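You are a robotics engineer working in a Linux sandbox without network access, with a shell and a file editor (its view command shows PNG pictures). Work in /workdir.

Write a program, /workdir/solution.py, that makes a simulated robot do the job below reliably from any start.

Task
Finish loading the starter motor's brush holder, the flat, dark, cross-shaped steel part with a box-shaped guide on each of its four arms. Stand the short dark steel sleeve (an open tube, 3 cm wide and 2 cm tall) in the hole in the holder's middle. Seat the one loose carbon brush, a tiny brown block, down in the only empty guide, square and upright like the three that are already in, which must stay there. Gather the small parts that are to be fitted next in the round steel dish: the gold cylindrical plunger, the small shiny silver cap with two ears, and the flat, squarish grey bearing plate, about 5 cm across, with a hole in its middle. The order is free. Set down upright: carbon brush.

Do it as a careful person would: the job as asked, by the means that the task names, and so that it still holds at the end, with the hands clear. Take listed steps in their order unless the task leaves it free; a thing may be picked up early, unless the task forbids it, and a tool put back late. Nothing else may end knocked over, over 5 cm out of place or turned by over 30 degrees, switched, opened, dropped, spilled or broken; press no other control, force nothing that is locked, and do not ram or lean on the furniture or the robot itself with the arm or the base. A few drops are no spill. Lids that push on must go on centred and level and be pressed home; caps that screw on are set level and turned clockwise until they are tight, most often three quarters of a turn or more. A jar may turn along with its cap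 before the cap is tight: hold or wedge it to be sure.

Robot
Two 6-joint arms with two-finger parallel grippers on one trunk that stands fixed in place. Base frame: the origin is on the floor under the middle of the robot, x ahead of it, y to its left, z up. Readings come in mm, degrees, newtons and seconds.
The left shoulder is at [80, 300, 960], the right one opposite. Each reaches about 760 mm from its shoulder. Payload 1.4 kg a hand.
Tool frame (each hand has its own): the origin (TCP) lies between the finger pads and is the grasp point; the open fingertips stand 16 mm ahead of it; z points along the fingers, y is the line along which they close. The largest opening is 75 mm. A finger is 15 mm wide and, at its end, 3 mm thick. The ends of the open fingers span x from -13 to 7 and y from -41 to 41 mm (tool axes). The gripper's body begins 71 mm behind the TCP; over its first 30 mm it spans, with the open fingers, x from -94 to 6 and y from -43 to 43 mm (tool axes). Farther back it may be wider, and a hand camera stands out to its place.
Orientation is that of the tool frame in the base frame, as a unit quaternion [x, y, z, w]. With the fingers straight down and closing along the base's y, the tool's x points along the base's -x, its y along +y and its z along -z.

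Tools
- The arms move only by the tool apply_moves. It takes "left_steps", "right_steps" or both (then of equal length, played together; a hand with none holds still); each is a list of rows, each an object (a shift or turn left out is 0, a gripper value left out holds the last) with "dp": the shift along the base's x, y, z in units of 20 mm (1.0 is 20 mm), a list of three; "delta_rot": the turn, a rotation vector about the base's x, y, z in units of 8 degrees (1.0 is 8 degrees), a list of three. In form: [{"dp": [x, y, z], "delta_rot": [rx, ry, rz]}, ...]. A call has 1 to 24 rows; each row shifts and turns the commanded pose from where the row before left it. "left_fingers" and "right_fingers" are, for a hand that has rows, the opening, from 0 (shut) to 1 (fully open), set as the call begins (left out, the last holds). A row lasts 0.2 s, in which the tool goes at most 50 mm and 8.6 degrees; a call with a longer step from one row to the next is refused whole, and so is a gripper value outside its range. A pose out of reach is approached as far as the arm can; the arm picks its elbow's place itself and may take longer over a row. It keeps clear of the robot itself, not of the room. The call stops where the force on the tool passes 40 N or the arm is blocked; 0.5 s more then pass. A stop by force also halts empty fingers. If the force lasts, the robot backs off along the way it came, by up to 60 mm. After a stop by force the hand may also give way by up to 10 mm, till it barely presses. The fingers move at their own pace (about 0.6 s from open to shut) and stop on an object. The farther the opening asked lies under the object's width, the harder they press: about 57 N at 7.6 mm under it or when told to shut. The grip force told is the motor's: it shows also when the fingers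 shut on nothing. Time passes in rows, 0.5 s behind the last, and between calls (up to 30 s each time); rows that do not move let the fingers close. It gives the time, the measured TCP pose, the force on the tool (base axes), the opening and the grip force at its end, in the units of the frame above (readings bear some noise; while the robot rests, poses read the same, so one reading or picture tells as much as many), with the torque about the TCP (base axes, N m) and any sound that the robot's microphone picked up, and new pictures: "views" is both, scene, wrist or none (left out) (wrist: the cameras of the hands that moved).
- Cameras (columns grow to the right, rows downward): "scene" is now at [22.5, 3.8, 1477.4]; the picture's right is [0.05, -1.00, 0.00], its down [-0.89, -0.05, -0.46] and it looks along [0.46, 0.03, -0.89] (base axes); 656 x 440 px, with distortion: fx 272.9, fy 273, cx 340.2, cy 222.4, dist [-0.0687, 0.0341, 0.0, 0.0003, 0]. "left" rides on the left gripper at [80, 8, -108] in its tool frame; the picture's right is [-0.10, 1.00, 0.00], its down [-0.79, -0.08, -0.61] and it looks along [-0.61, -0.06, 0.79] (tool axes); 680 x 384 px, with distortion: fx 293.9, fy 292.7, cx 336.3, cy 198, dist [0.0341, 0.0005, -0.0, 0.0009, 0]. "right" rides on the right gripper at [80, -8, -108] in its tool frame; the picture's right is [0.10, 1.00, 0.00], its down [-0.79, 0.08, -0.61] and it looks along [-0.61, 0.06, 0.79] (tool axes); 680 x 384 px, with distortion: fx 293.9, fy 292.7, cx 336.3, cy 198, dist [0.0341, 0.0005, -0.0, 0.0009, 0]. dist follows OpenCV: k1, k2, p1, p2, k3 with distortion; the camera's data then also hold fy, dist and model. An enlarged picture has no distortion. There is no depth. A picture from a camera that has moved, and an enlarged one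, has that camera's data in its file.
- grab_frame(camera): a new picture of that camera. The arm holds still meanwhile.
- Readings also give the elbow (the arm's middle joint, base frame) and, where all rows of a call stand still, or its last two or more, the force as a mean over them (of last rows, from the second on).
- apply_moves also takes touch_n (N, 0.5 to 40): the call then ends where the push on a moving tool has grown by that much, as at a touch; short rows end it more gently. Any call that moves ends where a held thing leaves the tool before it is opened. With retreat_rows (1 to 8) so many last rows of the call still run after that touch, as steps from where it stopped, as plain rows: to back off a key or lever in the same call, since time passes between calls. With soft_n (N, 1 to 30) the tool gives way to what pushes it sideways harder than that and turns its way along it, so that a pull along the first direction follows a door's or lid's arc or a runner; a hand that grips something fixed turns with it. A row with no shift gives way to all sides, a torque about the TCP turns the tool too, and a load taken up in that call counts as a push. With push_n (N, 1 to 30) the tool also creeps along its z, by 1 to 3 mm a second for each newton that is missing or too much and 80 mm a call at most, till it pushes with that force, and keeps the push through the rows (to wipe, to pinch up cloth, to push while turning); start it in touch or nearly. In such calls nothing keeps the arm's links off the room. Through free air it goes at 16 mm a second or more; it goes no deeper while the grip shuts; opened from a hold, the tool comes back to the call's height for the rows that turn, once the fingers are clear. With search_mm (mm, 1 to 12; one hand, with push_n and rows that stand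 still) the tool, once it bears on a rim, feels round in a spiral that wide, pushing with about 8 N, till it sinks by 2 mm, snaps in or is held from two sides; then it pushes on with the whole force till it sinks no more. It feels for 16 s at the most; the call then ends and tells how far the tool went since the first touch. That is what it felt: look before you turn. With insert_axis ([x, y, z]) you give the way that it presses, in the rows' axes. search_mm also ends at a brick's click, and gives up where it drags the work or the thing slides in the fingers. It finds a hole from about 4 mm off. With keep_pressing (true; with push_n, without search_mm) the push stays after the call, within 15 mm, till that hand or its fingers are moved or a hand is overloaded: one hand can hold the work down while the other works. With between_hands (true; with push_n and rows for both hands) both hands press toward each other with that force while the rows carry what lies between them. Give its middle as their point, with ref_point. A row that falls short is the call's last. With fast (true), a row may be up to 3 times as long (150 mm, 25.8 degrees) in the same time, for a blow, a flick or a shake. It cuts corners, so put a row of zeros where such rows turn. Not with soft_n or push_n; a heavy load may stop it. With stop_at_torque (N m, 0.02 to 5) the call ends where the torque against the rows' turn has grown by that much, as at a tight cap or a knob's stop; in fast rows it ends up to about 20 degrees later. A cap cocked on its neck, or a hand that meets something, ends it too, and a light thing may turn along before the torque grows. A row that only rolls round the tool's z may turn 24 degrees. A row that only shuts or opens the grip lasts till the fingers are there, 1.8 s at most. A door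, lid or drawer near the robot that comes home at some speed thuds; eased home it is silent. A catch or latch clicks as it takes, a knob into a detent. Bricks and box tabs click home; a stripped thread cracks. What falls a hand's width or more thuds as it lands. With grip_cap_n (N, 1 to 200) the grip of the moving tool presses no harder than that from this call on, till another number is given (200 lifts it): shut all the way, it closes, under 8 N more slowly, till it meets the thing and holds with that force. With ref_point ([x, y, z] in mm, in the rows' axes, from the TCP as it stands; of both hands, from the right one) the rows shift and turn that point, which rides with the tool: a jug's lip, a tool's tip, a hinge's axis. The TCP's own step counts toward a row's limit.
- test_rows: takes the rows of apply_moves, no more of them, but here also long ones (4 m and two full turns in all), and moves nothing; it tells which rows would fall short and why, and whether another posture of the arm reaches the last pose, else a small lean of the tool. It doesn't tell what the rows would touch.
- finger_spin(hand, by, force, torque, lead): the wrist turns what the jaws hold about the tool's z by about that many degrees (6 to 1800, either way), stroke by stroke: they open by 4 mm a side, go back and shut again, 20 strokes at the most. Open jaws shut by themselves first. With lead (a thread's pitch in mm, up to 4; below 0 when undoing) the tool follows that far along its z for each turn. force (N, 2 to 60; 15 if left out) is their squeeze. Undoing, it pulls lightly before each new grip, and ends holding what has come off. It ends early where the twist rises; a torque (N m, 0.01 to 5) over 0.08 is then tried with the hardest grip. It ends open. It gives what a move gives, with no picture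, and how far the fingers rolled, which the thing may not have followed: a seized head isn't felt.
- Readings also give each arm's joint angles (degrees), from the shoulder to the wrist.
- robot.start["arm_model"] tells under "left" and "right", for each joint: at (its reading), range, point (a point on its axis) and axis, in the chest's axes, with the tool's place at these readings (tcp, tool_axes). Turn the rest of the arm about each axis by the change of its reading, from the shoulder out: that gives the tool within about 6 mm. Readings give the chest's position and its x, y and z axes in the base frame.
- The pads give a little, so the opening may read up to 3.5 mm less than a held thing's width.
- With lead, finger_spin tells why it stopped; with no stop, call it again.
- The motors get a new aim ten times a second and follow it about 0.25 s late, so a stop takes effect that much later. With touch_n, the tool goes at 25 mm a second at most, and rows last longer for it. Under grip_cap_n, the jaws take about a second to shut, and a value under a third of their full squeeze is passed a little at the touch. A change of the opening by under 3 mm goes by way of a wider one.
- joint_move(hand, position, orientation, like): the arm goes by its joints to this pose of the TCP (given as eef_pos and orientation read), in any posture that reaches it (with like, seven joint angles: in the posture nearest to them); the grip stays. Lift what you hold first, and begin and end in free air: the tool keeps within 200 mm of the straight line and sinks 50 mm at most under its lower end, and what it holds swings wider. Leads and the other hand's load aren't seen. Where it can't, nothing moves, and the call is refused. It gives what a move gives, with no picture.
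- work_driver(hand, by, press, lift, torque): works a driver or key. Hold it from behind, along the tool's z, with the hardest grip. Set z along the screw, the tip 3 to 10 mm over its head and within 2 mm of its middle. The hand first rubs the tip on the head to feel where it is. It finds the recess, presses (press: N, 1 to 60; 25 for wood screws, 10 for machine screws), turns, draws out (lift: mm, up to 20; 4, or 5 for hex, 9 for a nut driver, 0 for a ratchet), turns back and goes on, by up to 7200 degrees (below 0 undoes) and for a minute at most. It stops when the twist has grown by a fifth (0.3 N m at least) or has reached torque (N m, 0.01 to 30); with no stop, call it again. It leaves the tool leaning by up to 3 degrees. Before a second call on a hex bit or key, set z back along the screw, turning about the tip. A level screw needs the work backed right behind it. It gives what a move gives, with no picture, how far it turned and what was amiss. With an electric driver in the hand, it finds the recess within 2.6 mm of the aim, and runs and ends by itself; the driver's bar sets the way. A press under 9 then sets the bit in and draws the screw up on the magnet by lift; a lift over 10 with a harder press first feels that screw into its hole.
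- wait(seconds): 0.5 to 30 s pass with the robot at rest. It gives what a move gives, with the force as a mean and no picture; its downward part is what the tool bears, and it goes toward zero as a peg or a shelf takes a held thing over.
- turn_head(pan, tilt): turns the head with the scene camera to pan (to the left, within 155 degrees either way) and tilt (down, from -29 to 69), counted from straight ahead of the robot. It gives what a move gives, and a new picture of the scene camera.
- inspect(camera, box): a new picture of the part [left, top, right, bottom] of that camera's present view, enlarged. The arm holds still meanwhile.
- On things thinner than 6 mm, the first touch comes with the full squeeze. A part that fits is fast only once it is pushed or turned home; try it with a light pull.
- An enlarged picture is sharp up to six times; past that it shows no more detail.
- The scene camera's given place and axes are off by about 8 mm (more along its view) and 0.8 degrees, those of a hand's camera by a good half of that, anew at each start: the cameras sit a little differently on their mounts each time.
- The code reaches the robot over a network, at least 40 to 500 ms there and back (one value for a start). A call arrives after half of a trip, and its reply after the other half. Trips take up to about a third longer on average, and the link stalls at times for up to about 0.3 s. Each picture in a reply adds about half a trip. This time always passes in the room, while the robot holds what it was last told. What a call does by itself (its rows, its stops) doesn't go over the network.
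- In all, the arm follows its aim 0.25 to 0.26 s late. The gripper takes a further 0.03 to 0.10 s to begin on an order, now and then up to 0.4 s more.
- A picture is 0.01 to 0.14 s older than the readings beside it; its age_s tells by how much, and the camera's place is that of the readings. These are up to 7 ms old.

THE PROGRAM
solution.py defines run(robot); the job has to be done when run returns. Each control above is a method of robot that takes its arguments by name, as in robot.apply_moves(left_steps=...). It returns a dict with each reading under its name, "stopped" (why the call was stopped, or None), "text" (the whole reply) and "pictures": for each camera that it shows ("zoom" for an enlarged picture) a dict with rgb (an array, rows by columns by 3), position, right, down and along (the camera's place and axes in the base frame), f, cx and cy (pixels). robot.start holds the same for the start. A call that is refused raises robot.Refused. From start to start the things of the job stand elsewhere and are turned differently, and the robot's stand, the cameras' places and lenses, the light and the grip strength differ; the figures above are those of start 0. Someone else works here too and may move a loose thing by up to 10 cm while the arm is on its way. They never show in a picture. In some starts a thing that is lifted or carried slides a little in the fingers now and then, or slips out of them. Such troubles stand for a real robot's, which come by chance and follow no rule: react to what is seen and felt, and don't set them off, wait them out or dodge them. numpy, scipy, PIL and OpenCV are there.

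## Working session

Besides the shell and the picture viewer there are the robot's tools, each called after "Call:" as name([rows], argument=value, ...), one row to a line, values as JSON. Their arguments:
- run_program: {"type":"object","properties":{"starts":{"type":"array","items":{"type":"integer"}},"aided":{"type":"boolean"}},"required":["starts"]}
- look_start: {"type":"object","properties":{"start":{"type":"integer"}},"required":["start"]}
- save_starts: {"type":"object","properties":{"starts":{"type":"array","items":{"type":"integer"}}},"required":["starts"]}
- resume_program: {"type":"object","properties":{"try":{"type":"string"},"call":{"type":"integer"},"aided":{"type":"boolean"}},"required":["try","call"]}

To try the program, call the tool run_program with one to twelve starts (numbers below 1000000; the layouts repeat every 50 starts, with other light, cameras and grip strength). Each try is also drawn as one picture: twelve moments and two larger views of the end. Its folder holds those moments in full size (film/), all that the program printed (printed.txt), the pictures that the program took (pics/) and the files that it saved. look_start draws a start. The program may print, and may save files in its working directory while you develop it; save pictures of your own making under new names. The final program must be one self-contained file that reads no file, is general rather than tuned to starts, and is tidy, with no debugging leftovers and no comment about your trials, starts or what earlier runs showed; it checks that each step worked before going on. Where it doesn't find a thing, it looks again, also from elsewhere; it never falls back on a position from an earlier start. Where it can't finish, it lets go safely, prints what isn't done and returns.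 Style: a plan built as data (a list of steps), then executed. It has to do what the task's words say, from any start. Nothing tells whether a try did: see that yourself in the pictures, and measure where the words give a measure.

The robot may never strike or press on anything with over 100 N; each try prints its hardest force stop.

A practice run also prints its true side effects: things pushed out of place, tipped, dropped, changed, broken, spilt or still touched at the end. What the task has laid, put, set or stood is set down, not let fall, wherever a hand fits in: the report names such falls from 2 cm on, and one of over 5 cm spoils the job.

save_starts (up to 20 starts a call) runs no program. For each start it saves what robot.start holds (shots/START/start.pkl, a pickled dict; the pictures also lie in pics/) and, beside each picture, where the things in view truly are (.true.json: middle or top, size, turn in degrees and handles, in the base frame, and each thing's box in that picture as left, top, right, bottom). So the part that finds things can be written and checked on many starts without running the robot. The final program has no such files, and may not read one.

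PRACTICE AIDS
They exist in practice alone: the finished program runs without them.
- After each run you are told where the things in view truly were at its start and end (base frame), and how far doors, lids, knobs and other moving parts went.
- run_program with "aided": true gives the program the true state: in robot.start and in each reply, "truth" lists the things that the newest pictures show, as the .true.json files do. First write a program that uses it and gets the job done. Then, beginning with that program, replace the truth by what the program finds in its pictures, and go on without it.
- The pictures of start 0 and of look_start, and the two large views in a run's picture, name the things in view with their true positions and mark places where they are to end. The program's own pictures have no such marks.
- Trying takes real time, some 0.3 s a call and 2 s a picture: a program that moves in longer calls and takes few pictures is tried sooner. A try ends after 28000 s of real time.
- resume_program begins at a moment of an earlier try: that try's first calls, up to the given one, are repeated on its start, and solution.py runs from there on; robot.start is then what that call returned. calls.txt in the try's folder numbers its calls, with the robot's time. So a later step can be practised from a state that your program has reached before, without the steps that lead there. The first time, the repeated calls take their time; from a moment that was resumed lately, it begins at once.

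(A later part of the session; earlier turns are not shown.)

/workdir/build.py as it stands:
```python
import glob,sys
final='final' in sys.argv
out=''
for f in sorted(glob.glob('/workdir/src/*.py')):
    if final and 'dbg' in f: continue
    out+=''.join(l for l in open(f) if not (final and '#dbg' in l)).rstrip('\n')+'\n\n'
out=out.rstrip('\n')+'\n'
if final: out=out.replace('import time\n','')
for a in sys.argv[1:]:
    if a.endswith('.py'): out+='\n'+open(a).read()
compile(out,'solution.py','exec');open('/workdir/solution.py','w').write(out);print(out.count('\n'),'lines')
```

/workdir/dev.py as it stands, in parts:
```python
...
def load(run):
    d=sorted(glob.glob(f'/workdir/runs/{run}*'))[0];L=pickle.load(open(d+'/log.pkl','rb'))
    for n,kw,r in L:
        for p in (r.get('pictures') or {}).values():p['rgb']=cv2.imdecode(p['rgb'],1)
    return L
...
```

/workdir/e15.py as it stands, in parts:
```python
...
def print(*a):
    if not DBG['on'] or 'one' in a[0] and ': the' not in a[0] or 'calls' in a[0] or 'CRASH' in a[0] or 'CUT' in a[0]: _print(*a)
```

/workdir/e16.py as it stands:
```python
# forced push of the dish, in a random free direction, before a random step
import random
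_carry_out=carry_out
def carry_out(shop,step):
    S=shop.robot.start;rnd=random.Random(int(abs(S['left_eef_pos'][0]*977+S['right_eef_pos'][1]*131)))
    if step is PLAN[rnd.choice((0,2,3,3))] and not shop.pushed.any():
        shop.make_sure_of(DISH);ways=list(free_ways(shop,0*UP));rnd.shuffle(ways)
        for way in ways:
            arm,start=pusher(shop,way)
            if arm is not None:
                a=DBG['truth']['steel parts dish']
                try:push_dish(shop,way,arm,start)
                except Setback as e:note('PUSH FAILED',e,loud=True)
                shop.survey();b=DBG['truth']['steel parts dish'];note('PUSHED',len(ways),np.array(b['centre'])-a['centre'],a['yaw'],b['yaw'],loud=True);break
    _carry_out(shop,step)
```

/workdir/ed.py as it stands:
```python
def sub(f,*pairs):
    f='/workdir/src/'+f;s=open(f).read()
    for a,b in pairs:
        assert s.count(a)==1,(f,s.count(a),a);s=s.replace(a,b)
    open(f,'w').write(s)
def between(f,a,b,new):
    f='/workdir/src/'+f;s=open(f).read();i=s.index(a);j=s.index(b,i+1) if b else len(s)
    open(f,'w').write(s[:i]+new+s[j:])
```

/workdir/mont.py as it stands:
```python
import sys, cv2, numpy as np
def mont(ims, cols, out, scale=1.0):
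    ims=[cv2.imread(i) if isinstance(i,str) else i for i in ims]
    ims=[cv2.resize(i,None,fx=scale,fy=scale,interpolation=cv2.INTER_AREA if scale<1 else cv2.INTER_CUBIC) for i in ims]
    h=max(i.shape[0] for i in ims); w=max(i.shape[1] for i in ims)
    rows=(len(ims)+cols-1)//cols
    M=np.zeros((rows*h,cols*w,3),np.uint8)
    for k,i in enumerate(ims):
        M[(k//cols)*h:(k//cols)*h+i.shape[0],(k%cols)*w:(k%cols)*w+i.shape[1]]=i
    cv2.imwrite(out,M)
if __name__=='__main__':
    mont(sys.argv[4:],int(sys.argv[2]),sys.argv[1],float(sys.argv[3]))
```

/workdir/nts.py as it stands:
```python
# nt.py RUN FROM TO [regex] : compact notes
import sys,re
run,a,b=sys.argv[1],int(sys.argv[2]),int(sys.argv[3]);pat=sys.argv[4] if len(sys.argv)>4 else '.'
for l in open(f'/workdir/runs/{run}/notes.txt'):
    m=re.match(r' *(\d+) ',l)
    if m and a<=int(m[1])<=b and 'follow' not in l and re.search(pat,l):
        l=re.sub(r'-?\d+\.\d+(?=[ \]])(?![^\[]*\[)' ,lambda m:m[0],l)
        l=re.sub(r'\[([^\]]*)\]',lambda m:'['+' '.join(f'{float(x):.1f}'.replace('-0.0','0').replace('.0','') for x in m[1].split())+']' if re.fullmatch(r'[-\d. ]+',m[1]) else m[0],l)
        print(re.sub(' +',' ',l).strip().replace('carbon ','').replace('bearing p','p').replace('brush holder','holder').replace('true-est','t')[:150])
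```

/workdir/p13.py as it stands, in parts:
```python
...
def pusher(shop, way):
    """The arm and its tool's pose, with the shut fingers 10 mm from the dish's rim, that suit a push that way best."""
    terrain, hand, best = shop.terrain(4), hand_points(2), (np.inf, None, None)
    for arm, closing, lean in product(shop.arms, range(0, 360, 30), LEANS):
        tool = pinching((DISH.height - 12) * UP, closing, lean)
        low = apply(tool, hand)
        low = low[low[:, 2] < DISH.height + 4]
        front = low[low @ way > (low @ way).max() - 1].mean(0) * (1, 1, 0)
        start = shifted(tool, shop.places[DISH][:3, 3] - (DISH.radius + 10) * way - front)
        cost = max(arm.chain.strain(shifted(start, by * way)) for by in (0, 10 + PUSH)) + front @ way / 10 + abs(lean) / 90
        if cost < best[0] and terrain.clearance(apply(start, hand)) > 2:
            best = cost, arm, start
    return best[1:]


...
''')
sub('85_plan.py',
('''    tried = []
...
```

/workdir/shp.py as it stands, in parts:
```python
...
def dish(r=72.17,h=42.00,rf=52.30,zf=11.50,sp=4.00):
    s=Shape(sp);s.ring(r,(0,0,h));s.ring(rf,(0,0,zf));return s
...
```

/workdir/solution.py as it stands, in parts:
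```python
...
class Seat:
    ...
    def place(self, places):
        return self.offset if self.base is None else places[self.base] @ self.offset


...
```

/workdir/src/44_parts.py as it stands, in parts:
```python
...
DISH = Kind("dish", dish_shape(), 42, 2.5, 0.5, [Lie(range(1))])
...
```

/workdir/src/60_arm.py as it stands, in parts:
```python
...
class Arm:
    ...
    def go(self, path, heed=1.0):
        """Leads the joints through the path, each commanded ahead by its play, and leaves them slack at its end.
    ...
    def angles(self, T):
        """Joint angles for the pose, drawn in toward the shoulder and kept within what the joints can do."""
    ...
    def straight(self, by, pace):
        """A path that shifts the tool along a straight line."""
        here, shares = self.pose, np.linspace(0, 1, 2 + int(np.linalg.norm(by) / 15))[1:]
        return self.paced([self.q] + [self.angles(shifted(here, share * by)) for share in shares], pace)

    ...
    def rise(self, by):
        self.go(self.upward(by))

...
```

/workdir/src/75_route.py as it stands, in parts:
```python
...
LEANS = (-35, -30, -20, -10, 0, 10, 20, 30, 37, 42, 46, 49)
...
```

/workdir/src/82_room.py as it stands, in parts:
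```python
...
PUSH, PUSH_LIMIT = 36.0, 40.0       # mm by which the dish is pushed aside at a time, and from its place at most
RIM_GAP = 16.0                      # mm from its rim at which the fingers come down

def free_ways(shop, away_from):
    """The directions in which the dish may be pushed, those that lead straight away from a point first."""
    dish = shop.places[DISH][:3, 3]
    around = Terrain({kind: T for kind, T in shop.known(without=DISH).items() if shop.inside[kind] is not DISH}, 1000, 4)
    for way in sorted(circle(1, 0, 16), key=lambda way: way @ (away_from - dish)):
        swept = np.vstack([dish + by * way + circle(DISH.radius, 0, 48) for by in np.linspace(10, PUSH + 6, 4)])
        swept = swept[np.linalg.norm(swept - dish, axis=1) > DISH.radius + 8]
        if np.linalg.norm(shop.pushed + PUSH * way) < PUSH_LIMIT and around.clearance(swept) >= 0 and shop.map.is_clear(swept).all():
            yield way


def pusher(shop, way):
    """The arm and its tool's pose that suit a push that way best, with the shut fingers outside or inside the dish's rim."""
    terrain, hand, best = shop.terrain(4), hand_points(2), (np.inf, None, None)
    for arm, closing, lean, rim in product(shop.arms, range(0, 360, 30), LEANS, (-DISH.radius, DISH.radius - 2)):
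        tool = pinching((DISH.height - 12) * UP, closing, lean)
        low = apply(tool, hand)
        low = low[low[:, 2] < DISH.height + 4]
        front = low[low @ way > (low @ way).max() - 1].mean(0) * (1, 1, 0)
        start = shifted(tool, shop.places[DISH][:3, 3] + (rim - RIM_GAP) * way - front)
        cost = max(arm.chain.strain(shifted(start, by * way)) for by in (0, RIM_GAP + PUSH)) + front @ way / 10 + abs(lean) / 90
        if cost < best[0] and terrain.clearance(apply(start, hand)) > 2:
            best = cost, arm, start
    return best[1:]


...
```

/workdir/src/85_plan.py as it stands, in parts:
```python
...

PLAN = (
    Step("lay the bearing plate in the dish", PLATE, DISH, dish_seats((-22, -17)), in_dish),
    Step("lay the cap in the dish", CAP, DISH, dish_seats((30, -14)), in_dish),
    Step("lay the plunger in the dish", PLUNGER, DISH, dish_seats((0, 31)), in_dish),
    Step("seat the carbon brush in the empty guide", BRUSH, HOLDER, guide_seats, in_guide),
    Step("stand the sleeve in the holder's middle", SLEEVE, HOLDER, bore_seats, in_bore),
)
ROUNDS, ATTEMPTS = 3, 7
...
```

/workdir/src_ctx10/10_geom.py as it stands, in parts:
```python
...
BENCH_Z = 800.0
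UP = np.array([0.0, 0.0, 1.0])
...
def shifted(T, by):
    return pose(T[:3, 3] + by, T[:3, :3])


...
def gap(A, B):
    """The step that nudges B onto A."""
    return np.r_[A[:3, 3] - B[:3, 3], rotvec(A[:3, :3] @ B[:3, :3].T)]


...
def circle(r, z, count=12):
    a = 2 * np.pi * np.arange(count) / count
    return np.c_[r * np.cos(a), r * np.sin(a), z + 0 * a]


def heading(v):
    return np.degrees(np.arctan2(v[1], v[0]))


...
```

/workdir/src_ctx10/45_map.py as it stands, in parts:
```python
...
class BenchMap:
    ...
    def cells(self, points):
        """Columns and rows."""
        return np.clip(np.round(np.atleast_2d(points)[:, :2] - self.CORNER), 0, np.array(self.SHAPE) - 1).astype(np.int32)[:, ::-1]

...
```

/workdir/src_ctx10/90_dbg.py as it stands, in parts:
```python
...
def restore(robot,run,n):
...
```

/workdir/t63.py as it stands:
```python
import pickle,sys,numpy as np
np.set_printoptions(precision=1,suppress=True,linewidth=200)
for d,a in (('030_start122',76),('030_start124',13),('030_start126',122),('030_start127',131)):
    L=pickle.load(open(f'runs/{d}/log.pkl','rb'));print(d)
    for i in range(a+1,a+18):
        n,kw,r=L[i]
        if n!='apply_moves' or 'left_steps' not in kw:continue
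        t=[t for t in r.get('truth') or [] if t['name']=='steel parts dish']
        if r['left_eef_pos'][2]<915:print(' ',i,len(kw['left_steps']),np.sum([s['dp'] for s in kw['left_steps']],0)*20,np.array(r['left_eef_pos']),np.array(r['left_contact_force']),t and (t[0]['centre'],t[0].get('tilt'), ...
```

```bash
cd /workdir && python - <<'EOF'
from ed import *
between('82_room.py','''    for by in (RIM_GAP + PUSH, -8):''','''    arm.rise(50)''','''    led = 0.0
    for _ in range(4):      # the soft joints lag far behind under the dish's friction
        short = RIM_GAP + PUSH - gap(arm.pose, start)[:3] @ way
        if short > 4:
            path = [arm.angles(shifted(start, by * way)) for by in np.linspace(led, led + short, 2 + int(short / 4))[1:]]
            arm.go(path + path[-1:] * 2, 0)
            led += short
    arm.go(arm.straight(-8 * way, 5), 0)
''')
EOF
cat > t64.py <<'EOF'
from dev import *
import dev
dev.note=lambda *a,**k:None
class R: pass
ims=[]
for run in ('030_start123','030_start125'):
    cps=sorted(int(f.split('cp')[-1][:-4]) for f in glob.glob(f'runs/{run}/cp*.pkl'))
    for n in cps:
        r=R();r.start=pickle.load(open(f'runs/{run}/log.pkl','rb'))[0][2];r.Refused=Exception
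        for p in r.start['pictures'].values():p['rgb']=cv2.imdecode(p['rgb'],1)
        shop=restore(r,run,n);W=list(free_ways(shop,0*UP));print(run,n,[(round(heading(w)),int(pusher(shop,w)[0] is not None)) for w in W])
    im=cv2.cvtColor(shop.map.clear*200,cv2.COLOR_GRAY2BGR);cv2.circle(im,shop.map.cells(shop.places[DISH][:3,3])[0].tolist(),74,(0,0,255),2);ims.append(im[::-1,::-1])
cv2.imwrite('v/a.png',cv2.resize(np.vstack(ims),None,fx=.6,fy=.6))
EOF
python t64.py
```

```text
030_start123 13 [(23, 1), (45, 1), (68, 1), (90, 1), (112, 1), (-90, 1), (135, 1), (158, 1), (180, 1)]
030_start123 44 [(23, 1), (0, 1), (45, 1), (68, 1), (90, 1), (-67, 1), (112, 1), (135, 1), (158, 1)]
030_start123 67 [(23, 1), (0, 1), (45, 1), (68, 1), (90, 1), (112, 1), (-90, 1), (135, 1), (-113, 1), (158, 1), (180, 1)]
030_start123 91 []
030_start123 121 []
030_start123 166 []
030_start125 12 [(23, 1), (45, 1), (68, 1), (90, 1), (112, 1), (-90, 1), (135, 1), (-113, 1), (158, 1), (-135, 1), (180, 1), (-158, 1)]
030_start125 45 [(23, 1), (45, 1), (68, 1), (90, 1), (112, 1), (-90, 1), (135, 1), (-113, 1), (158, 1), (-135, 1), (180, 1), (-158, 1)]
030_start125 76 [(23, 1), (45, 1), (68, 1), (90, 1), (112, 1), (-90, 1), (135, 1), (-113, 1), (158, 1), (-135, 1), (180, 1), (-158, 1)]
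030_start125 99 [(23, 1), (45, 1), (68, 1), (90, 1), (112, 1), (-90, 1), (135, 1), (-113, 1), (158, 1), (-135, 1), (180, 1), (-158, 1)]
030_start125 131 [(23, 1), (45, 1), (68, 1), (90, 1), (112, 1), (-90, 1), (135, 1), (-113, 1), (158, 1), (-135, 1), (180, 1), (-158, 1)]
030_start125 156 []
030_start125 223 []
```

```bash
cd /workdir && python - <<'EOF'
from ed import *
sub('82_room.py',('''    dish = shop.places[DISH][:3, 3]
    around =''','''    dish = np.array([*shop.places[DISH][:2, 3], BENCH_Z])
    around ='''))
EOF
python t64.py | cut -c1-100 | sed -n '4,6p;12,13p'; python build.py e16.py
```

```text
030_start123 91 [(23, 1), (0, 1), (45, 1), (68, 1), (90, 1), (112, 1), (-90, 1), (135, 1), (-113, 1)
030_start123 121 [(23, 1), (0, 1), (45, 1), (68, 1), (90, 1), (112, 1), (-90, 1), (135, 1), (-113, 1
030_start123 166 [(23, 1), (0, 1), (45, 1), (68, 1), (90, 1), (112, 1), (-90, 1), (135, 1), (-113, 1
030_start125 156 [(45, 1), (68, 1), (90, 1), (112, 1), (-90, 1), (135, 1), (-113, 1), (158, 1), (-13
030_start125 223 [(45, 1), (68, 1), (90, 1), (112, 1), (-90, 1), (135, 1), (-113, 1), (158, 1), (-13
2093 lines
```

Call:
run_program(starts=[119,128,129,54,57,65], aided=true)

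```text
start 119: the program ran to its end; ended at 448 s after 201 calls; force stops 0; side effects: none; picture: runs/031_start119/film.png
truly, at the start (base frame, mm): keeper sleeve middle [358.0, 95.0, 809.0], turned 76.0 degrees; bore of the brush holder top [470.0, -50.0, 800.0], turned -90.0 degrees; worn carbon brush middle [323.0, -134.0, 807.0], turned 95.0 degrees; right brush guide top [470.0, -76.0, 803.0], turned -90.0 degrees; solenoid plunger middle [361.0, 198.0, 809.0], turned -82.0 degrees; dish top [520.0, 150.0, 814.0], turned -90.0 degrees; shaft cap middle [444.0, 26.0, 807.0], turned -100.0 degrees; bearing plate middle [504.0, 284.0, 804.0], turned -57.0 degrees; steel parts dish middle [520.0, 150.0, 821.0], turned -90.0 degrees; carbon brush middle [445.0, -50.0, 810.0], turned -90.0 degrees; brush holder middle [470.0, -50.0, 806.0], turned -90.0 degrees; carbon brush middle [496.0, -50.0, 810.0], turned -90.0 degrees; carbon brush middle [470.0, -24.0, 810.0], turned -90.0 degrees; scrap of emery cloth middle [662.0, -115.0, 806.0], its own corners [[646.0, -72.0, 805.0], [642.0, -157.0, 807.0], [679.0, -158.0, 806.0], [682.0, -74.0, 807.0]], 94% lying open; green screwdriver middle [755.0, -256.0, 814.0], turned -156.0 degrees; starter armature middle [741.0, -10.0, 834.0], turned -131.0 degrees
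truly, at the end (base frame, mm): keeper sleeve middle [470.0, -50.0, 809.0], turned 46.0 degrees; bore of the brush holder top [470.0, -50.0, 800.0], turned -90.0 degrees; worn carbon brush middle [469.0, -74.0, 810.0], turned 89.0 degrees; right brush guide top [470.0, -76.0, 803.0], turned -90.0 degrees; solenoid plunger middle [513.0, 158.0, 824.0], turned -33.0 degrees; dish top [505.0, 125.0, 814.0], turned -86.0 degrees; shaft cap middle [529.0, 105.0, 821.0], turned -102.0 degrees; bearing plate middle [479.0, 115.0, 818.0], turned -73.0 degrees; steel parts dish middle [505.0, 125.0, 821.0], turned -86.0 degrees
truly, parts that move: tester switch turns from -18 (shut) to 18 (open) degrees: -17.9 at the start, -17.9 to -17.9 on the way, -17.9 at the end; centre plate turns from 0 (shut) to 360 (open) degrees: 0 at the start, 0 to 0 on the way, 0 at the end; spring coil slides from 0 (shut) to 5 (open) mm: 0 at the start, 0 to 0 on the way, 0 at the end
 94 push left [-0.38 -0.92  0.00] [ 501.37  113.01  849.12] lean 10 closing 60 dish [ 529.61  154.47  800.42]
113 PUSHED 12 [-15.00 -25.00   0.00] -90.0 -86.0
All steps are done.
201 calls 201 pics 102 wall 347 cpu 82 MB 360

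start 128: the program ran to its end; ended at 464 s after 222 calls; force stops 0; side effects: none; picture: runs/031_start128/film.png
truly, at the start (base frame, mm): keeper sleeve middle [445.0, -61.0, 809.0], turned -80.0 degrees; bore of the brush holder top [520.0, -100.0, 800.0], turned -90.0 degrees; worn carbon brush middle [407.0, -263.0, 807.0], turned 36.0 degrees; right brush guide top [520.0, -126.0, 803.0], turned -90.0 degrees; solenoid plunger middle [420.0, 94.0, 809.0], turned 77.0 degrees; dish top [570.0, 100.0, 814.0], turned -90.0 degrees; shaft cap middle [633.0, -68.0, 807.0], turned 11.0 degrees; bearing plate middle [406.0, 218.0, 804.0], turned 57.0 degrees; steel parts dish middle [570.0, 100.0, 821.0], turned -90.0 degrees; carbon brush middle [495.0, -100.0, 810.0], turned -90.0 degrees; brush holder middle [520.0, -100.0, 806.0], turned -90.0 degrees; carbon brush middle [520.0, -75.0, 810.0], turned -90.0 degrees; carbon brush middle [546.0, -100.0, 810.0], turned -90.0 degrees
truly, at the end (base frame, mm): keeper sleeve middle [521.0, -100.0, 809.0], turned -81.0 degrees; bore of the brush holder top [522.0, -99.0, 800.0], turned -90.0 degrees; worn carbon brush middle [521.0, -123.0, 810.0], turned -91.0 degrees; right brush guide top [522.0, -125.0, 803.0], turned -90.0 degrees; solenoid plunger middle [585.0, 94.0, 823.0], turned 154.0 degrees; dish top [569.0, 65.0, 814.0], turned -94.0 degrees; shaft cap middle [589.0, 42.0, 821.0], turned -9.0 degrees; bearing plate middle [540.0, 61.0, 818.0], turned 14.0 degrees; steel parts dish middle [569.0, 65.0, 821.0], turned -94.0 degrees
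truly, parts that move: tester switch turns from -18 (shut) to 18 (open) degrees: -17.9 at the start, -17.9 to -17.9 on the way, -17.9 at the end; centre plate turns from 0 (shut) to 360 (open) degrees: 0 at the start, 0 to 0 on the way, 0 at the end; drive pinion slides from 0 (shut) to 15 (open) mm: -0 at the start, -0 to -0 on the way, -0 at the end; spring coil slides from 0 (shut) to 5 (open) mm: 0 at the start, 0 to 0 on the way, 0 at the end
 12 push left [-0.00 -1.00  0.00] [ 568.17  182.24  848.98] lean 30 closing 90 dish [ 562.24   85.24  800.00]
 38 PUSHED 9 [ -1.00 -35.00   0.00] -90.0 -94.0
All steps are done.
222 calls 222 pics 114 wall 382 cpu 104 MB 362

start 129: the program ran to its end; ended at 489 s after 227 calls; force stops 0; side effects: none; picture: runs/031_start129/film.png
truly, at the start (base frame, mm): keeper sleeve middle [440.0, -102.0, 809.0], turned 156.0 degrees; bore of the brush holder top [520.0, -100.0, 800.0], turned -90.0 degrees; worn carbon brush middle [546.0, -156.0, 807.0], turned 87.0 degrees; right brush guide top [520.0, -126.0, 803.0], turned -90.0 degrees; solenoid plunger middle [433.0, 158.0, 809.0], turned 177.0 degrees; dish top [570.0, 100.0, 814.0], turned -90.0 degrees; shaft cap middle [536.0, -11.0, 807.0], turned 15.0 degrees; bearing plate middle [385.0, 273.0, 804.0], turned -57.0 degrees; steel parts dish middle [570.0, 100.0, 821.0], turned -90.0 degrees; carbon brush middle [495.0, -100.0, 810.0], turned -90.0 degrees; brush holder middle [520.0, -100.0, 806.0], turned -90.0 degrees; carbon brush middle [546.0, -100.0, 810.0], turned -90.0 degrees; carbon brush middle [520.0, -74.0, 810.0], turned -90.0 degrees; scrap of emery cloth middle [712.0, -165.0, 806.0], its own corners [[696.0, -122.0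, 805.0], [692.0, -207.0, 807.0], [729.0, -208.0, 806.0], [732.0, -124.0, 807.0]], 94% lying open; tester switch middle [718.0, 532.0, 824.0], turned to -17.9 degrees (shut -18.0, open 18.0); spotted rag middle [804.0, 190.0, 807.0], its own corners [[702.0, 300.0, 801.0], [703.0, 93.0, 801.0], [902.0, 102.0, 801.0], [911.0, 278.0, 801.0]], 74% lying open
truly, at the end (base frame, mm): keeper sleeve middle [520.0, -100.0, 809.0], turned 156.0 degrees; bore of the brush holder top [520.0, -100.0, 800.0], turned -90.0 degrees; worn carbon brush middle [520.0, -125.0, 810.0], turned 90.0 degrees; right brush guide top [520.0, -126.0, 803.0], turned -90.0 degrees; solenoid plunger middle [586.0, 102.0, 824.0], turned -23.0 degrees; dish top [568.0, 68.0, 814.0], turned -92.0 degrees; shaft cap middle [588.0, 50.0, 821.0], turned -13.0 degrees; bearing plate middle [541.0, 63.0, 818.0], turned -83.0 degrees; steel parts dish middle [568.0, 68.0, 821.0], turned -92.0 degrees
truly, parts that move: tester switch turns from -18 (shut) to 18 (open) degrees: -17.9 at the start, -17.9 to -17.9 on the way, -17.9 at the end; centre plate turns from 0 (shut) to 360 (open) degrees: 0 at the start, 0 to 0 on the way, 0 at the end; drive pinion slides from 0 (shut) to 15 (open) mm: -0 at the start, -0 to -0 on the way, -0 at the end; spring coil slides from 0 (shut) to 5 (open) mm: 0 at the start, 0 to 0 on the way, 0 at the end
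114 push left [-0.00 -1.00  0.00] [ 572.88  204.74  849.56] lean 30 closing 90 dish [ 566.96  107.74  800.58]
131 PUSHED 11 [ -2.00 -32.00   0.00] -90.0 -92.0
All steps are done.
227 calls 227 pics 115 wall 376 cpu 92 MB 364

start 54: the program ran to its end; ended at 585 s after 264 calls; force stops 0; side effects: none; picture: runs/031_start54/film.png
truly, at the start (base frame, mm): keeper sleeve middle [444.0, -138.0, 809.0], turned -22.0 degrees; bore of the brush holder top [520.0, -100.0, 800.0], turned -90.0 degrees; right brush guide top [520.0, -126.0, 803.0], turned -90.0 degrees; solenoid plunger middle [384.0, 17.0, 809.0], turned -125.0 degrees; dish top [570.0, 100.0, 814.0], turned -90.0 degrees; shaft cap middle [518.0, -26.0, 807.0], turned -156.0 degrees; bearing plate middle [446.0, 196.0, 804.0], turned -157.0 degrees; steel parts dish middle [570.0, 100.0, 821.0], turned -90.0 degrees; carbon brush middle [495.0, -100.0, 810.0], turned -90.0 degrees; brush holder middle [520.0, -100.0, 806.0], turned -90.0 degrees; carbon brush middle [520.0, -75.0, 810.0], turned -90.0 degrees; carbon brush middle [546.0, -100.0, 810.0], turned -90.0 degrees
truly, at the end (base frame, mm): keeper sleeve middle [521.0, -101.0, 809.0], turned 0.0 degrees; bore of the brush holder top [521.0, -101.0, 800.0], turned -89.0 degrees; worn carbon brush middle [520.0, -126.0, 810.0], turned 91.0 degrees; right brush guide top [521.0, -126.0, 803.0], turned -89.0 degrees; solenoid plunger middle [581.0, 133.0, 823.0], turned 159.0 degrees; dish top [569.0, 100.0, 814.0], turned -92.0 degrees; shaft cap middle [584.0, 80.0, 821.0], turned -151.0 degrees; bearing plate middle [538.0, 98.0, 818.0], turned -81.0 degrees; steel parts dish middle [569.0, 100.0,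 821.0], turned -92.0 degrees
truly, parts that move: tester switch turns from -18 (shut) to 18 (open) degrees: -17.9 at the start, -17.9 to -17.9 on the way, -17.9 at the end; centre plate turns from 0 (shut) to 360 (open) degrees: 0 at the start, 0 to 0 on the way, 0 at the end; spring coil slides from 0 (shut) to 5 (open) mm: 0 at the start, 0 to 0 on the way, 0 at the end
lay the bearing plate in the dish: the bearing plate is not where it should be
 86 push left [-0.38  0.92  0.00] [ 546.69  148.50  849.71] lean 30 closing 120 dish [ 570.09  104.25  800.74]
102 PUSHED 11 [-1.00  0.00  0.00] -90.0 -92.0
stand the sleeve in the holder's middle: stopped in row 3 (right hand): the held thing left the tool; the commanded pose is now the measured one
All steps are done.
264 calls 264 pics 139 wall 430 cpu 109 MB 370

start 57: the program ran to its end; ended at 555 s after 246 calls; force stops 0; side effects: none; picture: runs/031_start57/film.png
truly, at the start (base frame, mm): keeper sleeve middle [408.0, 6.0, 809.0], turned -147.0 degrees; bore of the brush holder top [520.0, -100.0, 800.0], turned -90.0 degrees; worn carbon brush middle [464.0, -185.0, 807.0], turned 163.0 degrees; right brush guide top [520.0, -126.0, 803.0], turned -90.0 degrees; solenoid plunger middle [444.0, 142.0, 809.0], turned 81.0 degrees; dish top [570.0, 100.0, 814.0], turned -90.0 degrees; shaft cap middle [608.0, -92.0, 807.0], turned 77.0 degrees; bearing plate middle [447.0, 255.0, 804.0], turned 32.0 degrees; steel parts dish middle [570.0, 100.0, 821.0], turned -90.0 degrees; carbon brush middle [495.0, -100.0, 810.0], turned -90.0 degrees; carbon brush middle [520.0, -75.0, 810.0], turned -90.0 degrees; brush holder middle [520.0, -100.0, 806.0], turned -90.0 degrees; carbon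 brush middle [546.0, -100.0, 810.0], turned -90.0 degrees
truly, at the end (base frame, mm): keeper sleeve middle [521.0, -101.0, 809.0], turned -160.0 degrees; bore of the brush holder top [521.0, -100.0, 800.0], turned -89.0 degrees; worn carbon brush middle [521.0, -127.0, 810.0], turned -90.0 degrees; right brush guide top [521.0, -126.0, 803.0], turned -89.0 degrees; solenoid plunger middle [584.0, 100.0, 823.0], turned 156.0 degrees; dish top [569.0, 70.0, 814.0], turned -92.0 degrees; shaft cap middle [589.0, 43.0, 821.0], turned 87.0 degrees; bearing plate middle [543.0, 63.0, 818.0], turned 96.0 degrees; steel parts dish middle [569.0, 70.0, 821.0], turned -92.0 degrees
truly, parts that move: tester switch turns from -18 (shut) to 18 (open) degrees: -17.9 at the start, -17.9 to -17.9 on the way, -17.9 at the end; centre plate turns from 0 (shut) to 360 (open) degrees: 0 at the start, 0 to 0 on the way, 0 at the end; drive pinion slides from 0 (shut) to 15 (open) mm: -0 at the start, -0 to -0 on the way, -0 at the end; shift fork turns from 0 (shut) to 22 (open) degrees: -0 at the start, -0 to -0 on the way, -0 at the end; spring coil slides from 0 (shut) to 5 (open) mm: 0 at the start, 0 to 0 on the way, 0 at the end
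 12 push left [-0.00 -1.00  0.00] [ 570.55  209.98  848.98] lean 30 closing 90 dish [ 564.62  112.98  800.00]
 37 PUSHED 12 [ -1.00 -30.00   0.00] -90.0 -92.0
lay the bearing plate in the dish: the bearing plate is not where it should be
All steps are done.
246 calls 246 pics 122 wall 397 cpu 95 MB 365

start 65: the program ran to its end; ended at 446 s after 200 calls; force stops 0; side effects: none; picture: runs/031_start65/film.png
truly, at the start (base frame, mm): keeper sleeve middle [485.0, -16.0, 809.0], turned -178.0 degrees; bore of the brush holder top [470.0, -100.0, 800.0], turned -90.0 degrees; worn carbon brush middle [546.0, -242.0, 807.0], turned 121.0 degrees; right brush guide top [470.0, -126.0, 803.0], turned -90.0 degrees; solenoid plunger middle [351.0, 133.0, 809.0], turned 50.0 degrees; dish top [497.0, 116.0, 814.0], turned 173.0 degrees; shaft cap middle [543.0, -83.0, 807.0], turned 141.0 degrees; bearing plate middle [376.0, 287.0, 804.0], turned 159.0 degrees; steel parts dish middle [497.0, 116.0, 821.0], turned 173.0 degrees; carbon brush middle [445.0, -100.0, 810.0], turned -90.0 degrees; carbon brush middle [470.0, -74.0, 810.0], turned -90.0 degrees; brush holder middle [470.0, -100.0, 806.0], turned -90.0 degrees; carbon brush middle [496.0, -100.0, 810.0], turned -90.0 degrees
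truly, at the end (base frame, mm): keeper sleeve middle [470.0, -100.0, 809.0], turned 168.0 degrees; bore of the brush holder top [470.0, -100.0, 800.0], turned -90.0 degrees; worn carbon brush middle [471.0, -125.0, 810.0], turned -90.0 degrees; right brush guide top [469.0, -126.0, 803.0], turned -90.0 degrees; solenoid plunger middle [520.0, 176.0, 823.0], turned -19.0 degrees; dish top [511.0, 147.0, 814.0], turned 174.0 degrees; shaft cap middle [536.0, 127.0, 821.0], turned 132.0 degrees; bearing plate middle [481.0, 139.0, 818.0], turned 161.0 degrees; steel parts dish middle [511.0, 147.0, 821.0], turned 174.0 degrees; tester switch middle [668.0, 532.0, 824.0], turned to -17.9 degrees (shut -18.0, open 18.0)
truly, parts that move: tester switch turns from -18 (shut) to 18 (open) degrees: -17.9 at the start, -17.9 to -17.9 on the way, -17.9 at the end; centre plate turns from 0 (shut) to 360 (open) degrees: 0 at the start, 0 to 0 on the way, 0 at the end; spring coil slides from 0 (shut) to 5 (open) mm: 0 at the start, 0 to 0 on the way, 0 at the end
 12 push left [ 0.38  0.92  0.00] [ 456.95   29.57  849.13] lean 20 closing 60 dish [ 488.97  122.20  800.00]
 38 PUSHED 9 [ 14.00  31.00   0.00] 173.0 174.0
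All steps are done.
200 calls 200 pics 103 wall 343 cpu 84 MB 363
```

```bash
cd /workdir && sed -i "s/for d,a in .*/for d,a in (('031_start54',86),('031_start119',94)):/" t63.py && python t63.py | cut -c1-130; python nts.py 031_start54 80 264 'bearings|SETB|route|width|load|slid|search' | cut -c1-150 | awk '$1<92 || $1>170' | head -50
```

```text
031_start54
  87 6 [0. 0. 0.] [583.1  75.7 888.8] [-5.3  2.5 -0.6] ([570.0, 100.0, 821.0], 0, [150.0, 146.0, 42.0])
  88 16 [-39.7  67.1  16. ] [541.4 141.9 900.1] [-0.2 -0.4 -1.9] ([570.0, 100.0, 821.0], 0, [150.0, 146.0, 42.0])
  90 22 [  1.6   2.7 -49.1] [544.2 146.  855.6] [-0.5 -0.1  0.3] ([570.0, 100.0, 821.0], 0, [150.0, 146.0, 42.0])
  91 17 [-20.5  46.3  -4.4] [524.  189.  848.2] [-2.3  2.7 -0.6] ([569.0, 100.0, 821.0], 0, [150.0, 146.0, 42.0])
  92 6 [  3.3 -10.7  -3. ] [526.1 181.1 848.7] [-0.8 -0.1 -0.5] ([569.0, 100.0, 821.0], 0, [150.0, 146.0, 42.0])
  93 10 [-0.9  0.3 50.7] [524.9 181.1 895.8] [ 3.9 -1.  -0.5] ([569.0, 100.0, 821.0], 0, [150.0, 146.0, 42.0])
031_start119
  95 6 [0. 0. 0.] [542.5 171.6 893.2] [1.7 0.1 0.2] ([520.0, 150.0, 821.0], 0, [150.0, 146.0, 42.0])
  96 12 [-50.9 -69.    8.2] [492.8 101.4 904.6] [-0.1  0.3 -0.7] ([520.0, 150.0, 821.0], 0, [150.0, 146.0, 42.0])
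  98 21 [ -1.3   1.1 -53. ] [489.3 103.5 850.6] [-3.6  1.6 -0.3] ([520.0, 150.0, 821.0], 0, [150.0, 146.0, 42.0])
  99 18 [-18.9 -50.7   1. ] [481.5  67.5 854.4] [2.1 2.1 1.4] ([512.0, 138.0, 821.0], 0, [150.0, 146.0, 42.0])
  100 9 [ -7.2 -16.7   0. ] [475.5  54.9 855.3] [-1.4  4.8 -0.7] ([506.0, 126.0, 821.0], 0, [150.0, 146.0, 42.0])
  101 6 [-1.7 -3.9  0. ] [475.   53.1 855.7] [-2.1  5.3  0.1] ([505.0, 125.0, 821.0], 0, [150.0, 146.0, 42.0])
  102 6 [16.6 28.5  4.1] [480.   60.4 856.3] [ 1.8 -1.7  1.2] ([505.0, 125.0, 821.0], 0, [150.0, 146.0, 42.0])
  103 10 [ 1.  -0.6 50.7] [480.8  60.2 905.5] [ 4.  -2.4  1.3] ([505.0, 125.0, 821.0], 0, [150.0, 146.0, 42.0])
  104 2 [-2.9  8.4  5.3] [477.   68.9 906.2] [ 9.3 -6.4  1. ] ([505.0, 125.0, 821.0], 0, [150.0, 146.0, 42.0])
85 bearings l [0.3 1 -0.2 0.1 0 0.1] [18 84 2]
89 bearings l [0.2 -0.9 0.6 -0.3 -0.3 -0.1] [207 285 5]
171 bearings r [-0.2 0.1 -0.2 0 0 0] [208 281 0]
174 load brush 0.91 [0.3 0 0.3 0 0.4 0] 11.1 | t [-4.1 -1.6 1.6 -0.1]
175 bearings r [0.4 -0.5 0.2 0 0 -0.1] [205 288 1]
178 load brush 0.93 [0.3 0 0.2 0 0.5 0] 11.1 | t [-3.5 -1.8 0.3 0]
179 bearings r [0.4 -0.5 -0.1 0 0 0] [173 244 1]
183 bearings r [-1 0.4 -0.2 0 0 0.1] [131 234 2]
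185 route sleeve 0.44 right lean -30 closing -150 holder [0 0 0] 105
189 bearings r [-0.7 4 2.2 0.2 -0.6 0] [115 172 8]
192 bearings r [-0.5 0.7 -0.2 -0.1 0 0] [104 157 2]
198 SETBACK stand the sleeve in the holder's middle stopped in row 3 (right hand): the held thing left the tool; the commanded pose is now the measure
211 route sleeve 0.58 right lean -20 closing -135 holder [0 0 0] 90
215 bearings r [-0.8 -1.8 -0.1 -0.3 0.1 -0.1] [103 175 7]
218 bearings r [-0.1 0.9 0.3 0.1 -0.1 0.1] [79 145 2]
224 width 29.3 30.6
226 slid? 0.69 0.69 [0.3 0.1 0.2 0 0.1 0]
226 load sleeve 0.69 [0.4 0.1 0.2 0 0.1 0] 29.3 | t [-3.6 -2 -0.4 -1.3]
228 slid? 0.58 0.56 [0.2 -0.1 -0.4 0 -1.2 0]
228 load sleeve 0.58 [0.4 0.1 0.1 0 0.1 0] 29.3 | t [-4.1 -0.6 -0.5 -1.1]
229 bearings r [-1.1 1.3 -0.1 -0.1 -0.1 0.2] [143 224 3]
233 slid? 0.59 0.59 [0.1 0 0 0 0.2 0]
233 load sleeve 0.59 [0.5 0.1 0.2 0 0.3 0] 29.3 | t [-3.1 -2.4 -0.5 -0.9]
234 bearings r [0.5 -0.8 -0.2 -0.1 -0.1 -0.1] [144 222 4]
237 slid? 0.59 0.58 [0.1 0 -0.1 0 -0.1 0]
237 load sleeve 0.59 [0.5 0.1 0.1 0 0.1 0] 29.3 | t [-3.3 -2.3 -0.4 -1]
238 bearings r [0.1 -0.4 -0.1 -0.1 0 0] [142 219 1]
242 slid? 0.61 0.61 [0 0 0 0 0.1 0]
242 load sleeve 0.61 [0.5 0.1 0.1 0 0.2 0] 29.3 | t [-3 -1.1 -0.6 -1.1]
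243 bearings r [0 0.2 -0.1 0 0 0] [146 220 0]
247 slid? 0.72 0.72 [0.1 0 -0.1 0 0 0]
247 load sleeve 0.72 [0.5 0.1 0.1 0 0.2 0] 29.3 | t [-3.8 -1.2 0.3 -1.1]
248 bearings r [0 0.3 0.6 0 -0.1 0.1] [123 180 1]
252 bearings r [-0.8 0.8 -0.7 0 0.1 0] [137 229 3]
```

```bash
cd /workdir && python - <<'EOF'
import pickle,numpy as np
for run,a,b in (('031_start54',193,201),('031_start54',221,226)):
  L=pickle.load(open(f'runs/{run}/log.pkl','rb'))
  for i in range(a,b):
    n,kw,r=L[i];t=[t for t in r.get('truth') or [] if t['name']=='keeper sleeve']
    if n=='apply_moves':print(i,len(kw['right_steps']),{k:v for k,v in kw.items() if k not in('right_steps','views')},r['right_eef_pos'],r['right_gripper_width'],r['right_grip_force'],r['stopped'] and r['stopped'][:50],t and (t[0]['centre'],t[0].get('tilt')))
EOF
python - <<'EOF'
from ed import *
sub('82_room.py',
('''"""The arm and its tool's pose that suit a push that way best, with the shut fingers outside or inside the dish's rim."""''','''"""The arm and its tool's pose, with the shut fingers just outside the dish's rim, that suit a push that way best."""'''),
('''for arm, closing, lean, rim in product(shop.arms, range(0, 360, 30), LEANS, (-DISH.radius, DISH.radius - 2)):''','''for arm, closing, lean in product(shop.arms, range(0, 360, 30), LEANS):'''),
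('''+ (rim - RIM_GAP) * way''','''- (DISH.radius + RIM_GAP) * way'''),
('RIM_GAP = 16.0 ','RIM_GAP = 12.0 '))
EOF
```

```text
194 22 {} [439.0, -133.9, 854.3] 44.8 0.0 None ([444.0, -138.0, 809.0], 0)
195 14 {} [439.4, -131.5, 831.2] 44.8 0.1 None ([444.0, -138.0, 809.0], 0)
196 6 {'grip_cap_n': 20.0, 'right_fingers': 0.428} [440.4, -130.2, 832.5] 32.6 0.0 None ([444.0, -138.0, 809.0], 0)
197 6 {'grip_cap_n': 20.0, 'right_fingers': 0.28800000000000003} [440.3, -130.3, 832.6] 29.4 17.6 None ([446.0, -139.0, 809.0], 0)
198 6 {'grip_cap_n': 45, 'right_fingers': 0.28800000000000003} [441.0, -130.9, 834.5] 21.1 0.0 stopped in row 3 (right hand): the held thing left ([458.0, -138.0, 809.0], 0)
199 6 {} [441.0, -131.0, 834.4] 21.1 0.1 None ([458.0, -138.0, 809.0], 0)
200 6 {'grip_cap_n': 20.0, 'right_fingers': 0.5946666666666667} [441.0, -130.9, 834.4] 44.4 0.1 None ([458.0, -138.0, 809.0], 0)
221 14 {} [455.0, -131.9, 831.0] 44.4 0.1 None ([458.0, -138.0, 809.0], 0)
222 6 {'grip_cap_n': 20.0, 'right_fingers': 0.428} [454.6, -131.6, 831.2] 32.2 0.1 None ([458.0, -138.0, 809.0], 0)
223 6 {'grip_cap_n': 20.0, 'right_fingers': 0.28800000000000003} [455.9, -131.1, 831.6] 29.2 18.9 None ([459.0, -137.0, 809.0], 0)
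224 6 {'grip_cap_n': 45, 'right_fingers': 0.28800000000000003} [455.8, -131.1, 831.6] 29.3 39.4 None ([459.0, -137.0, 809.0], 0)
225 8 {} [456.5, -131.3, 849.5] 29.3 39.6 None ([459.0, -136.0, 827.0], 0)
```

```bash
cd /workdir && python - <<'EOF'
from ed import *
s=open('src/10_geom.py').read()
open('src/10_geom.py','w').write('''"""Finishes loading a starter motor's brush holder, and gathers the parts to be fitted next in the dish.

The job is PLAN, a list of steps near the end of this file, which run() carries out.

Seeing: the head maps the bench and finds the things by fitting models of their edges. The motors' readings are
too rough for the holder, so each hand's camera finds its true pose from the bench's own mottling, and looks at
the thing before it is taken, while it is held, and after it is set down. A step counts as done only when the
thing is seen in its place. After a setback the hand is emptied, the bench is looked over and the step begins anew.

Lengths are in mm and angles in degrees; a pose is a 4 x 4 matrix, in the base frame unless said otherwise.
"""
'''+s)
sub('85_plan.py',('PLAN = (\n','PLAN = [\n'),('''bore_seats, in_bore),
)''','''bore_seats, in_bore),
]'''))
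EOF
python build.py final; python -m pyflakes solution.py 2>&1 | head; python -m pycodestyle --max-line-length=135 solution.py 2>&1 | head -20; awk 'length>130{print FILENAME": "FNR": "length}' solution.py | wc -l;  awk 'length>125' solution.py | wc -l; awk 'length>120' solution.py | wc -l; grep -n "note(\|show(\|DBG\|dbg\|checkpoint\|truth\|traceback" solution.py; cat src/30_shape.py; python - <<'EOF'
import ast,re,collections
src=open('/workdir/solution.py').read();t=ast.parse(src)
names=collections.Counter(re.findall(r'[A-Za-z_]\w*',src))
defs=set()
for n in ast.walk(t):
    if isinstance(n,(ast.FunctionDef,ast.ClassDef)):defs.add(n.name)
    if isinstance(n,ast.Name) and isinstance(n.ctx,ast.Store):defs.add(n.id)
    if isinstance(n,ast.Attribute) and isinstance(n.ctx,ast.Store):defs.add(n.attr)
    if isinstance(n,ast.alias):defs.add(n.asname or n.name)
    if isinstance(n,ast.arg):defs.add(n.arg)
print('used once:',[d for d in defs if names[d]<2])
for f in ast.walk(t):
    if isinstance(f,ast.FunctionDef):
        st={n.id for n in ast.walk(f) if isinstance(n,ast.Name) and isinstance(n.ctx,ast.Store)}|{a.arg for a in f.args.args}
        ld={n.id for n in ast.walk(f) if isinstance(n,ast.Name) and isinstance(n.ctx,ast.Load)}
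        u=st-ld-{'_','self'}
        if u:print(f.name,u)
EOF
```

```text
1997 lines
python3.13: No module named pyflakes
python3.13: No module named pycodestyle
6
16
32

# ---------------------------------------------------------------- wire models

class Shape:
    """The edges of a thing, and convex solids that hide the edges behind them."""

    def __init__(self, spacing):
        self.spacing = spacing
        self.points, self.tangents, self.bright = np.zeros((3, 0, 3))
        self.solids, self.limbs = [], []

    def _add(self, points, tangents, bright=(0, 0, 0)):
        self.points = np.vstack([self.points, points])
        self.tangents = np.vstack([self.tangents, unit(np.broadcast_to(tangents, points.shape))])
        self.bright = np.vstack([self.bright, np.broadcast_to(bright, points.shape)])

    def _stations(self, length):
        n = max(1, round(length / self.spacing))
        return ((np.arange(n) + 0.5) / n)[:, None]

    def line(self, a, b, bright=(0, 0, 0)):
        """bright points to the edge's brighter side, where that is known."""
        a, b = np.asarray(a, float), np.asarray(b, float)
        self._add(a + self._stations(np.linalg.norm(b - a)) * (b - a), b - a, bright)

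    def path(self, corners, closed=False):
        for a, b in zip(corners, list(corners[1:]) + list(corners[:1]) * closed):
            self.line(a, b)

    def ring(self, r, centre, bright=0, span=(0, 360), T=np.eye(4)):
        """A circle about the z of T; bright is 1 if it is brighter outside, -1 if inside."""
        a = np.radians(span[0] + (span[1] - span[0]) * self._stations(np.radians(span[1] - span[0]) * r))
        out = np.c_[np.cos(a), np.sin(a), 0 * a] @ T[:3, :3].T
        self._add(apply(T, centre) + r * out, np.cross(T[:3, 2], out), bright * out)

    def solid(self, corners):
        self.solids.append(np.unique(ConvexHull(corners).equations.round(5), axis=0))

    def block(self, lo, hi, T=np.eye(4)):
        self.solid(apply(T, list(product(*zip(lo, hi)))))

    def box(self, lo, hi, T=np.eye(4)):
        self.block(lo, hi, T)
        for a, b in combinations(product(*zip(lo, hi)), 2):
            if np.count_nonzero(np.subtract(a, b)) == 1:
                self.line(apply(T, a), apply(T, b))

    def drum(self, r0, z0, r1, z1, T=np.eye(4)):
        """A solid of revolution about the z of T; its outline counts as an edge."""
        a = np.radians(np.arange(0, 360, 15))
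        self.solid(apply(T, np.vstack([np.c_[r * np.cos(a), r * np.sin(a), z + 0 * a] for r, z in ((r0, z0), (r1, z1))])))
        self.limbs.append((r0, z0, r1, z1, T))

    def wall(self, inner, outer):
        """A round wall between two lines (radius, height), open in its middle."""
        for a in range(0, 360, 20):
            self.solid([rot((0, 0, a + b)) @ (r, 0, z) for r, z in inner + outer for b in (-11, 0, 11)])

    def outline(self, eye):
        """The edges with the outlines of the drums, hidden or not, from an eye in the thing's frame."""
        parts = [(self.points, self.tangents, self.bright)]
        for r0, z0, r1, z1, T in self.limbs:
            e = apply(inv(T), eye)
            reach = (r0 + (r1 - r0) * (e[2] - z0) / (z1 - z0)) / max(np.hypot(*e[:2]), 1e-6)
            for side in (-1, 1) if abs(reach) < 0.9 else ():
                a = np.arctan2(e[1], e[0]) + side * np.arccos(reach)
                lo, hi = apply(T, [(r * np.cos(a), r * np.sin(a), z) for r, z in ((r0, z0), (r1, z1))])
                points = lo + self._stations(abs(z1 - z0)) * (hi - lo)
                parts.append((points, np.broadcast_to(unit(hi - lo), points.shape), 0 * points))
        return [np.vstack(column) for column in zip(*parts)]

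    def hides(self, points, eye, margin=-0.2):
        """Which points have a solid, grown by margin, between them and the eye."""
        hidden = np.zeros(len(points), bool)
        for planes in self.solids:
            start = points @ planes[:, :3].T + planes[:, 3] - margin
            rate = (eye - points) @ planes[:, :3].T
            t = -start / np.where(np.abs(rate) < 1e-9, 1e-9, rate)
            enter = np.where(rate <= -1e-9, t, 0).max(1)
            hidden |= np.maximum(enter, 0) < np.where(rate > -1e-9, t, 1).min(1)
        return hidden

    def seen(self, T, eye, others=()):
        """Places, directions and bright sides of the visible edges, with the thing at T."""
        local = apply(inv(T), eye)
        points, tangents, bright = self.outline(local)
        keep = ~self.hides(points, local)
        points = apply(T, points)
        for shape, at in others:
            keep &= ~shape.hides(apply(inv(at), points), apply(inv(at), eye), 0.4)
        return points[keep], tangents[keep] @ T[:3, :3].T, bright[keep] @ T[:3, :3].T

used once: ['__post_init__']
guide_seats {'shop', 'kind'}
bore_seats {'shop', 'kind'}
```

```bash
cd /workdir && grep -v '#dbg' -n src/[1-8]*.py | awk -F: '{l=length($0)-length($1)-length($2)-2; if(l>120) print}'
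```

```text
src/30_shape.py:51:        self.solid(apply(T, np.vstack([np.c_[r * np.cos(a), r * np.sin(a), z + 0 * a] for r, z in ((r0, z0), (r1, z1))])))
src/44_parts.py:181:            shares.append((view.colour(apply(rolled, shown)) - view.bench) @ colour / contrast if len(shown) > 1 else 0.5)
src/44_parts.py:199:PLUNGER = Kind("plunger", plunger_shape(), 19.5, 1.3, 0.44, [Lie(range(0, 360, 6), pinches((11, 0, 4), CROSSWISE, 18.8))],
src/44_parts.py:204:           [Lie(HALF_ROUND, pinches((0, 0, 3.5), ALL_ROUND, 21.8)), Lie(HALF_ROUND, pinches((0, 0, 5), CROSSWISE, 25.9), 180),
src/44_parts.py:208:              [Lie(range(1), pinches((0, 0, 13.2), ALL_ROUND, 30.6)), Lie(HALF_ROUND, pinches((2, 0, 9), CROSSWISE, 30.6), 90)],
src/44_parts.py:212:              *(Lie(ALL_ROUND, pinches((x, 0, z), CROSSWISE, 11.5), tip) for tip, x, z in ((56, -2, 3), (90, -1.5, 2), (135, -2, 3)))],
src/45_map.py:31:        return np.uint8((top[..., 0] > 0.022) | (np.abs(top[..., 1:].mean(2)) > 1) | (np.ptp(top[..., 1:], axis=2) > 0.4))
src/45_map.py:35:        return np.clip(np.round(np.atleast_2d(points)[:, :2] - self.CORNER), 0, np.array(self.SHAPE) - 1).astype(np.int32)[:, ::-1]
src/50_chain.py:54:        return self.at + np.r_[turn * np.sign(self.axes[0, 2]), np.degrees([lift, bend, pitch - lift - bend, swing, roll])]
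src/60_arm.py:31:        self.reading = pose(reply[self.side + "_eef_pos"], Rotation.from_quat(reply[self.side + "_orientation"]).as_matrix())
src/60_arm.py:32:        self.q, self.width = np.array(reply[self.side + "_joint angles"])[Chain.JOINTS], reply[self.side + "_gripper_width"]
src/60_arm.py:95:        along = np.r_[0, np.cumsum(np.maximum(np.linalg.norm(steps[:, :3], axis=1), 4.5 * np.linalg.norm(steps[:, 3:], axis=1)))]
src/70_shop.py:106:        return [(min(zip(views, self.TILES), key=lambda tile: apart(centre, tile[1]))[0], centre, reach) for centre, reach in blobs]
src/70_shop.py:124:        taken = [(other, at) for other, at in self.known(without=base).items() if KINDS.index(other) < KINDS.index(kind)]
src/70_shop.py:158:            return min((T @ spin(a) for a in QUARTERS), key=lambda T: max(BRUSH.tint(view, T @ GUIDE @ spin(a)) for a in QUARTERS))
src/70_shop.py:160:            return on_bench(*T[:2, 3], heading(min((T[:3, 3] - arm.chain.points[0] for arm in self.arms), key=np.linalg.norm)))
src/70_shop.py:166:        """Clears the bench for this arm. The first time, it finds the camera's place on the hand and the arm's errors."""
src/70_shop.py:204:        view, footing, others = arm.close_up(kind.middle(T), 1.7 * (kind.radius + reach)), kind.footing(T), self.hiding(arm, kind)
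src/70_shop.py:210:            near = kind.fit(view, T @ pose(by), (5, 5, *slack, slack[1], 3), kind.grain * np.array([1.2, 1, 0.7, 0.5]), others)
src/70_shop.py:265:                fit, _ = recognise(kind, windows, kind.rests(kind.lies, self.facing(kind), cant), slack, self.hiding(arm, kind),
src/75_route.py:113:        seconds = sorted(((self.best_pair([(grasp.cost, grasp)], seats, 0)[0], grasp) for grasp in seconds), key=lambda s: s[0])
src/75_route.py:128:        return [replace(seat, cost=seat.cost + tilt / 30) for tilt, rest in rests.items() for seat in self.bench_seats(rest)[:240]]
src/80_skill.py:77:            starts = [shifted(turned(T, apply(arm.pose, TIP_CORNERS).mean(0), swing * closing), shift * along - drop * UP)
src/80_skill.py:79:            return best_fit(view, kind.shape, starts, slack, kind.grain * np.array([2, 1.4, 1, 0.7, 0.5]), others, T, axes)
src/80_skill.py:129:        """How far the thing is beside its seat in the holder, as a share of the room it has there, and how far above."""
src/82_room.py:12:    around = Terrain({kind: T for kind, T in shop.known(without=DISH).items() if shop.inside[kind] is not DISH}, 1000, 4)
src/82_room.py:16:        if np.linalg.norm(shop.pushed + PUSH * way) < PUSH_LIMIT and around.clearance(swept) >= 0 and shop.map.is_clear(swept).all():
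src/82_room.py:21:    """The arm and its tool's pose, with the shut fingers just outside the dish's rim, that suit a push that way best."""
src/82_room.py:29:        cost = max(arm.chain.strain(shifted(start, by * way)) for by in (0, RIM_GAP + PUSH)) + front @ way / 10 + abs(lean) / 90
src/82_room.py:60:            path = [arm.angles(shifted(start, by * way)) for by in np.linspace(led, led + short, 2 + int(short / 4))[1:]]
src/85_plan.py:16:        spots = sorted((p for p in product(range(-32, 33, 4), repeat=2) if np.hypot(*p) < 34), key=lambda p: apart(p, slot))
src/85_plan.py:34:    return along < 4 and across < 2.5 and rise < 6 and angle_between(T[:3, 2], UP) < 8 and abs(wrap(heading(T[:3, 0]), 90)) < 12
```

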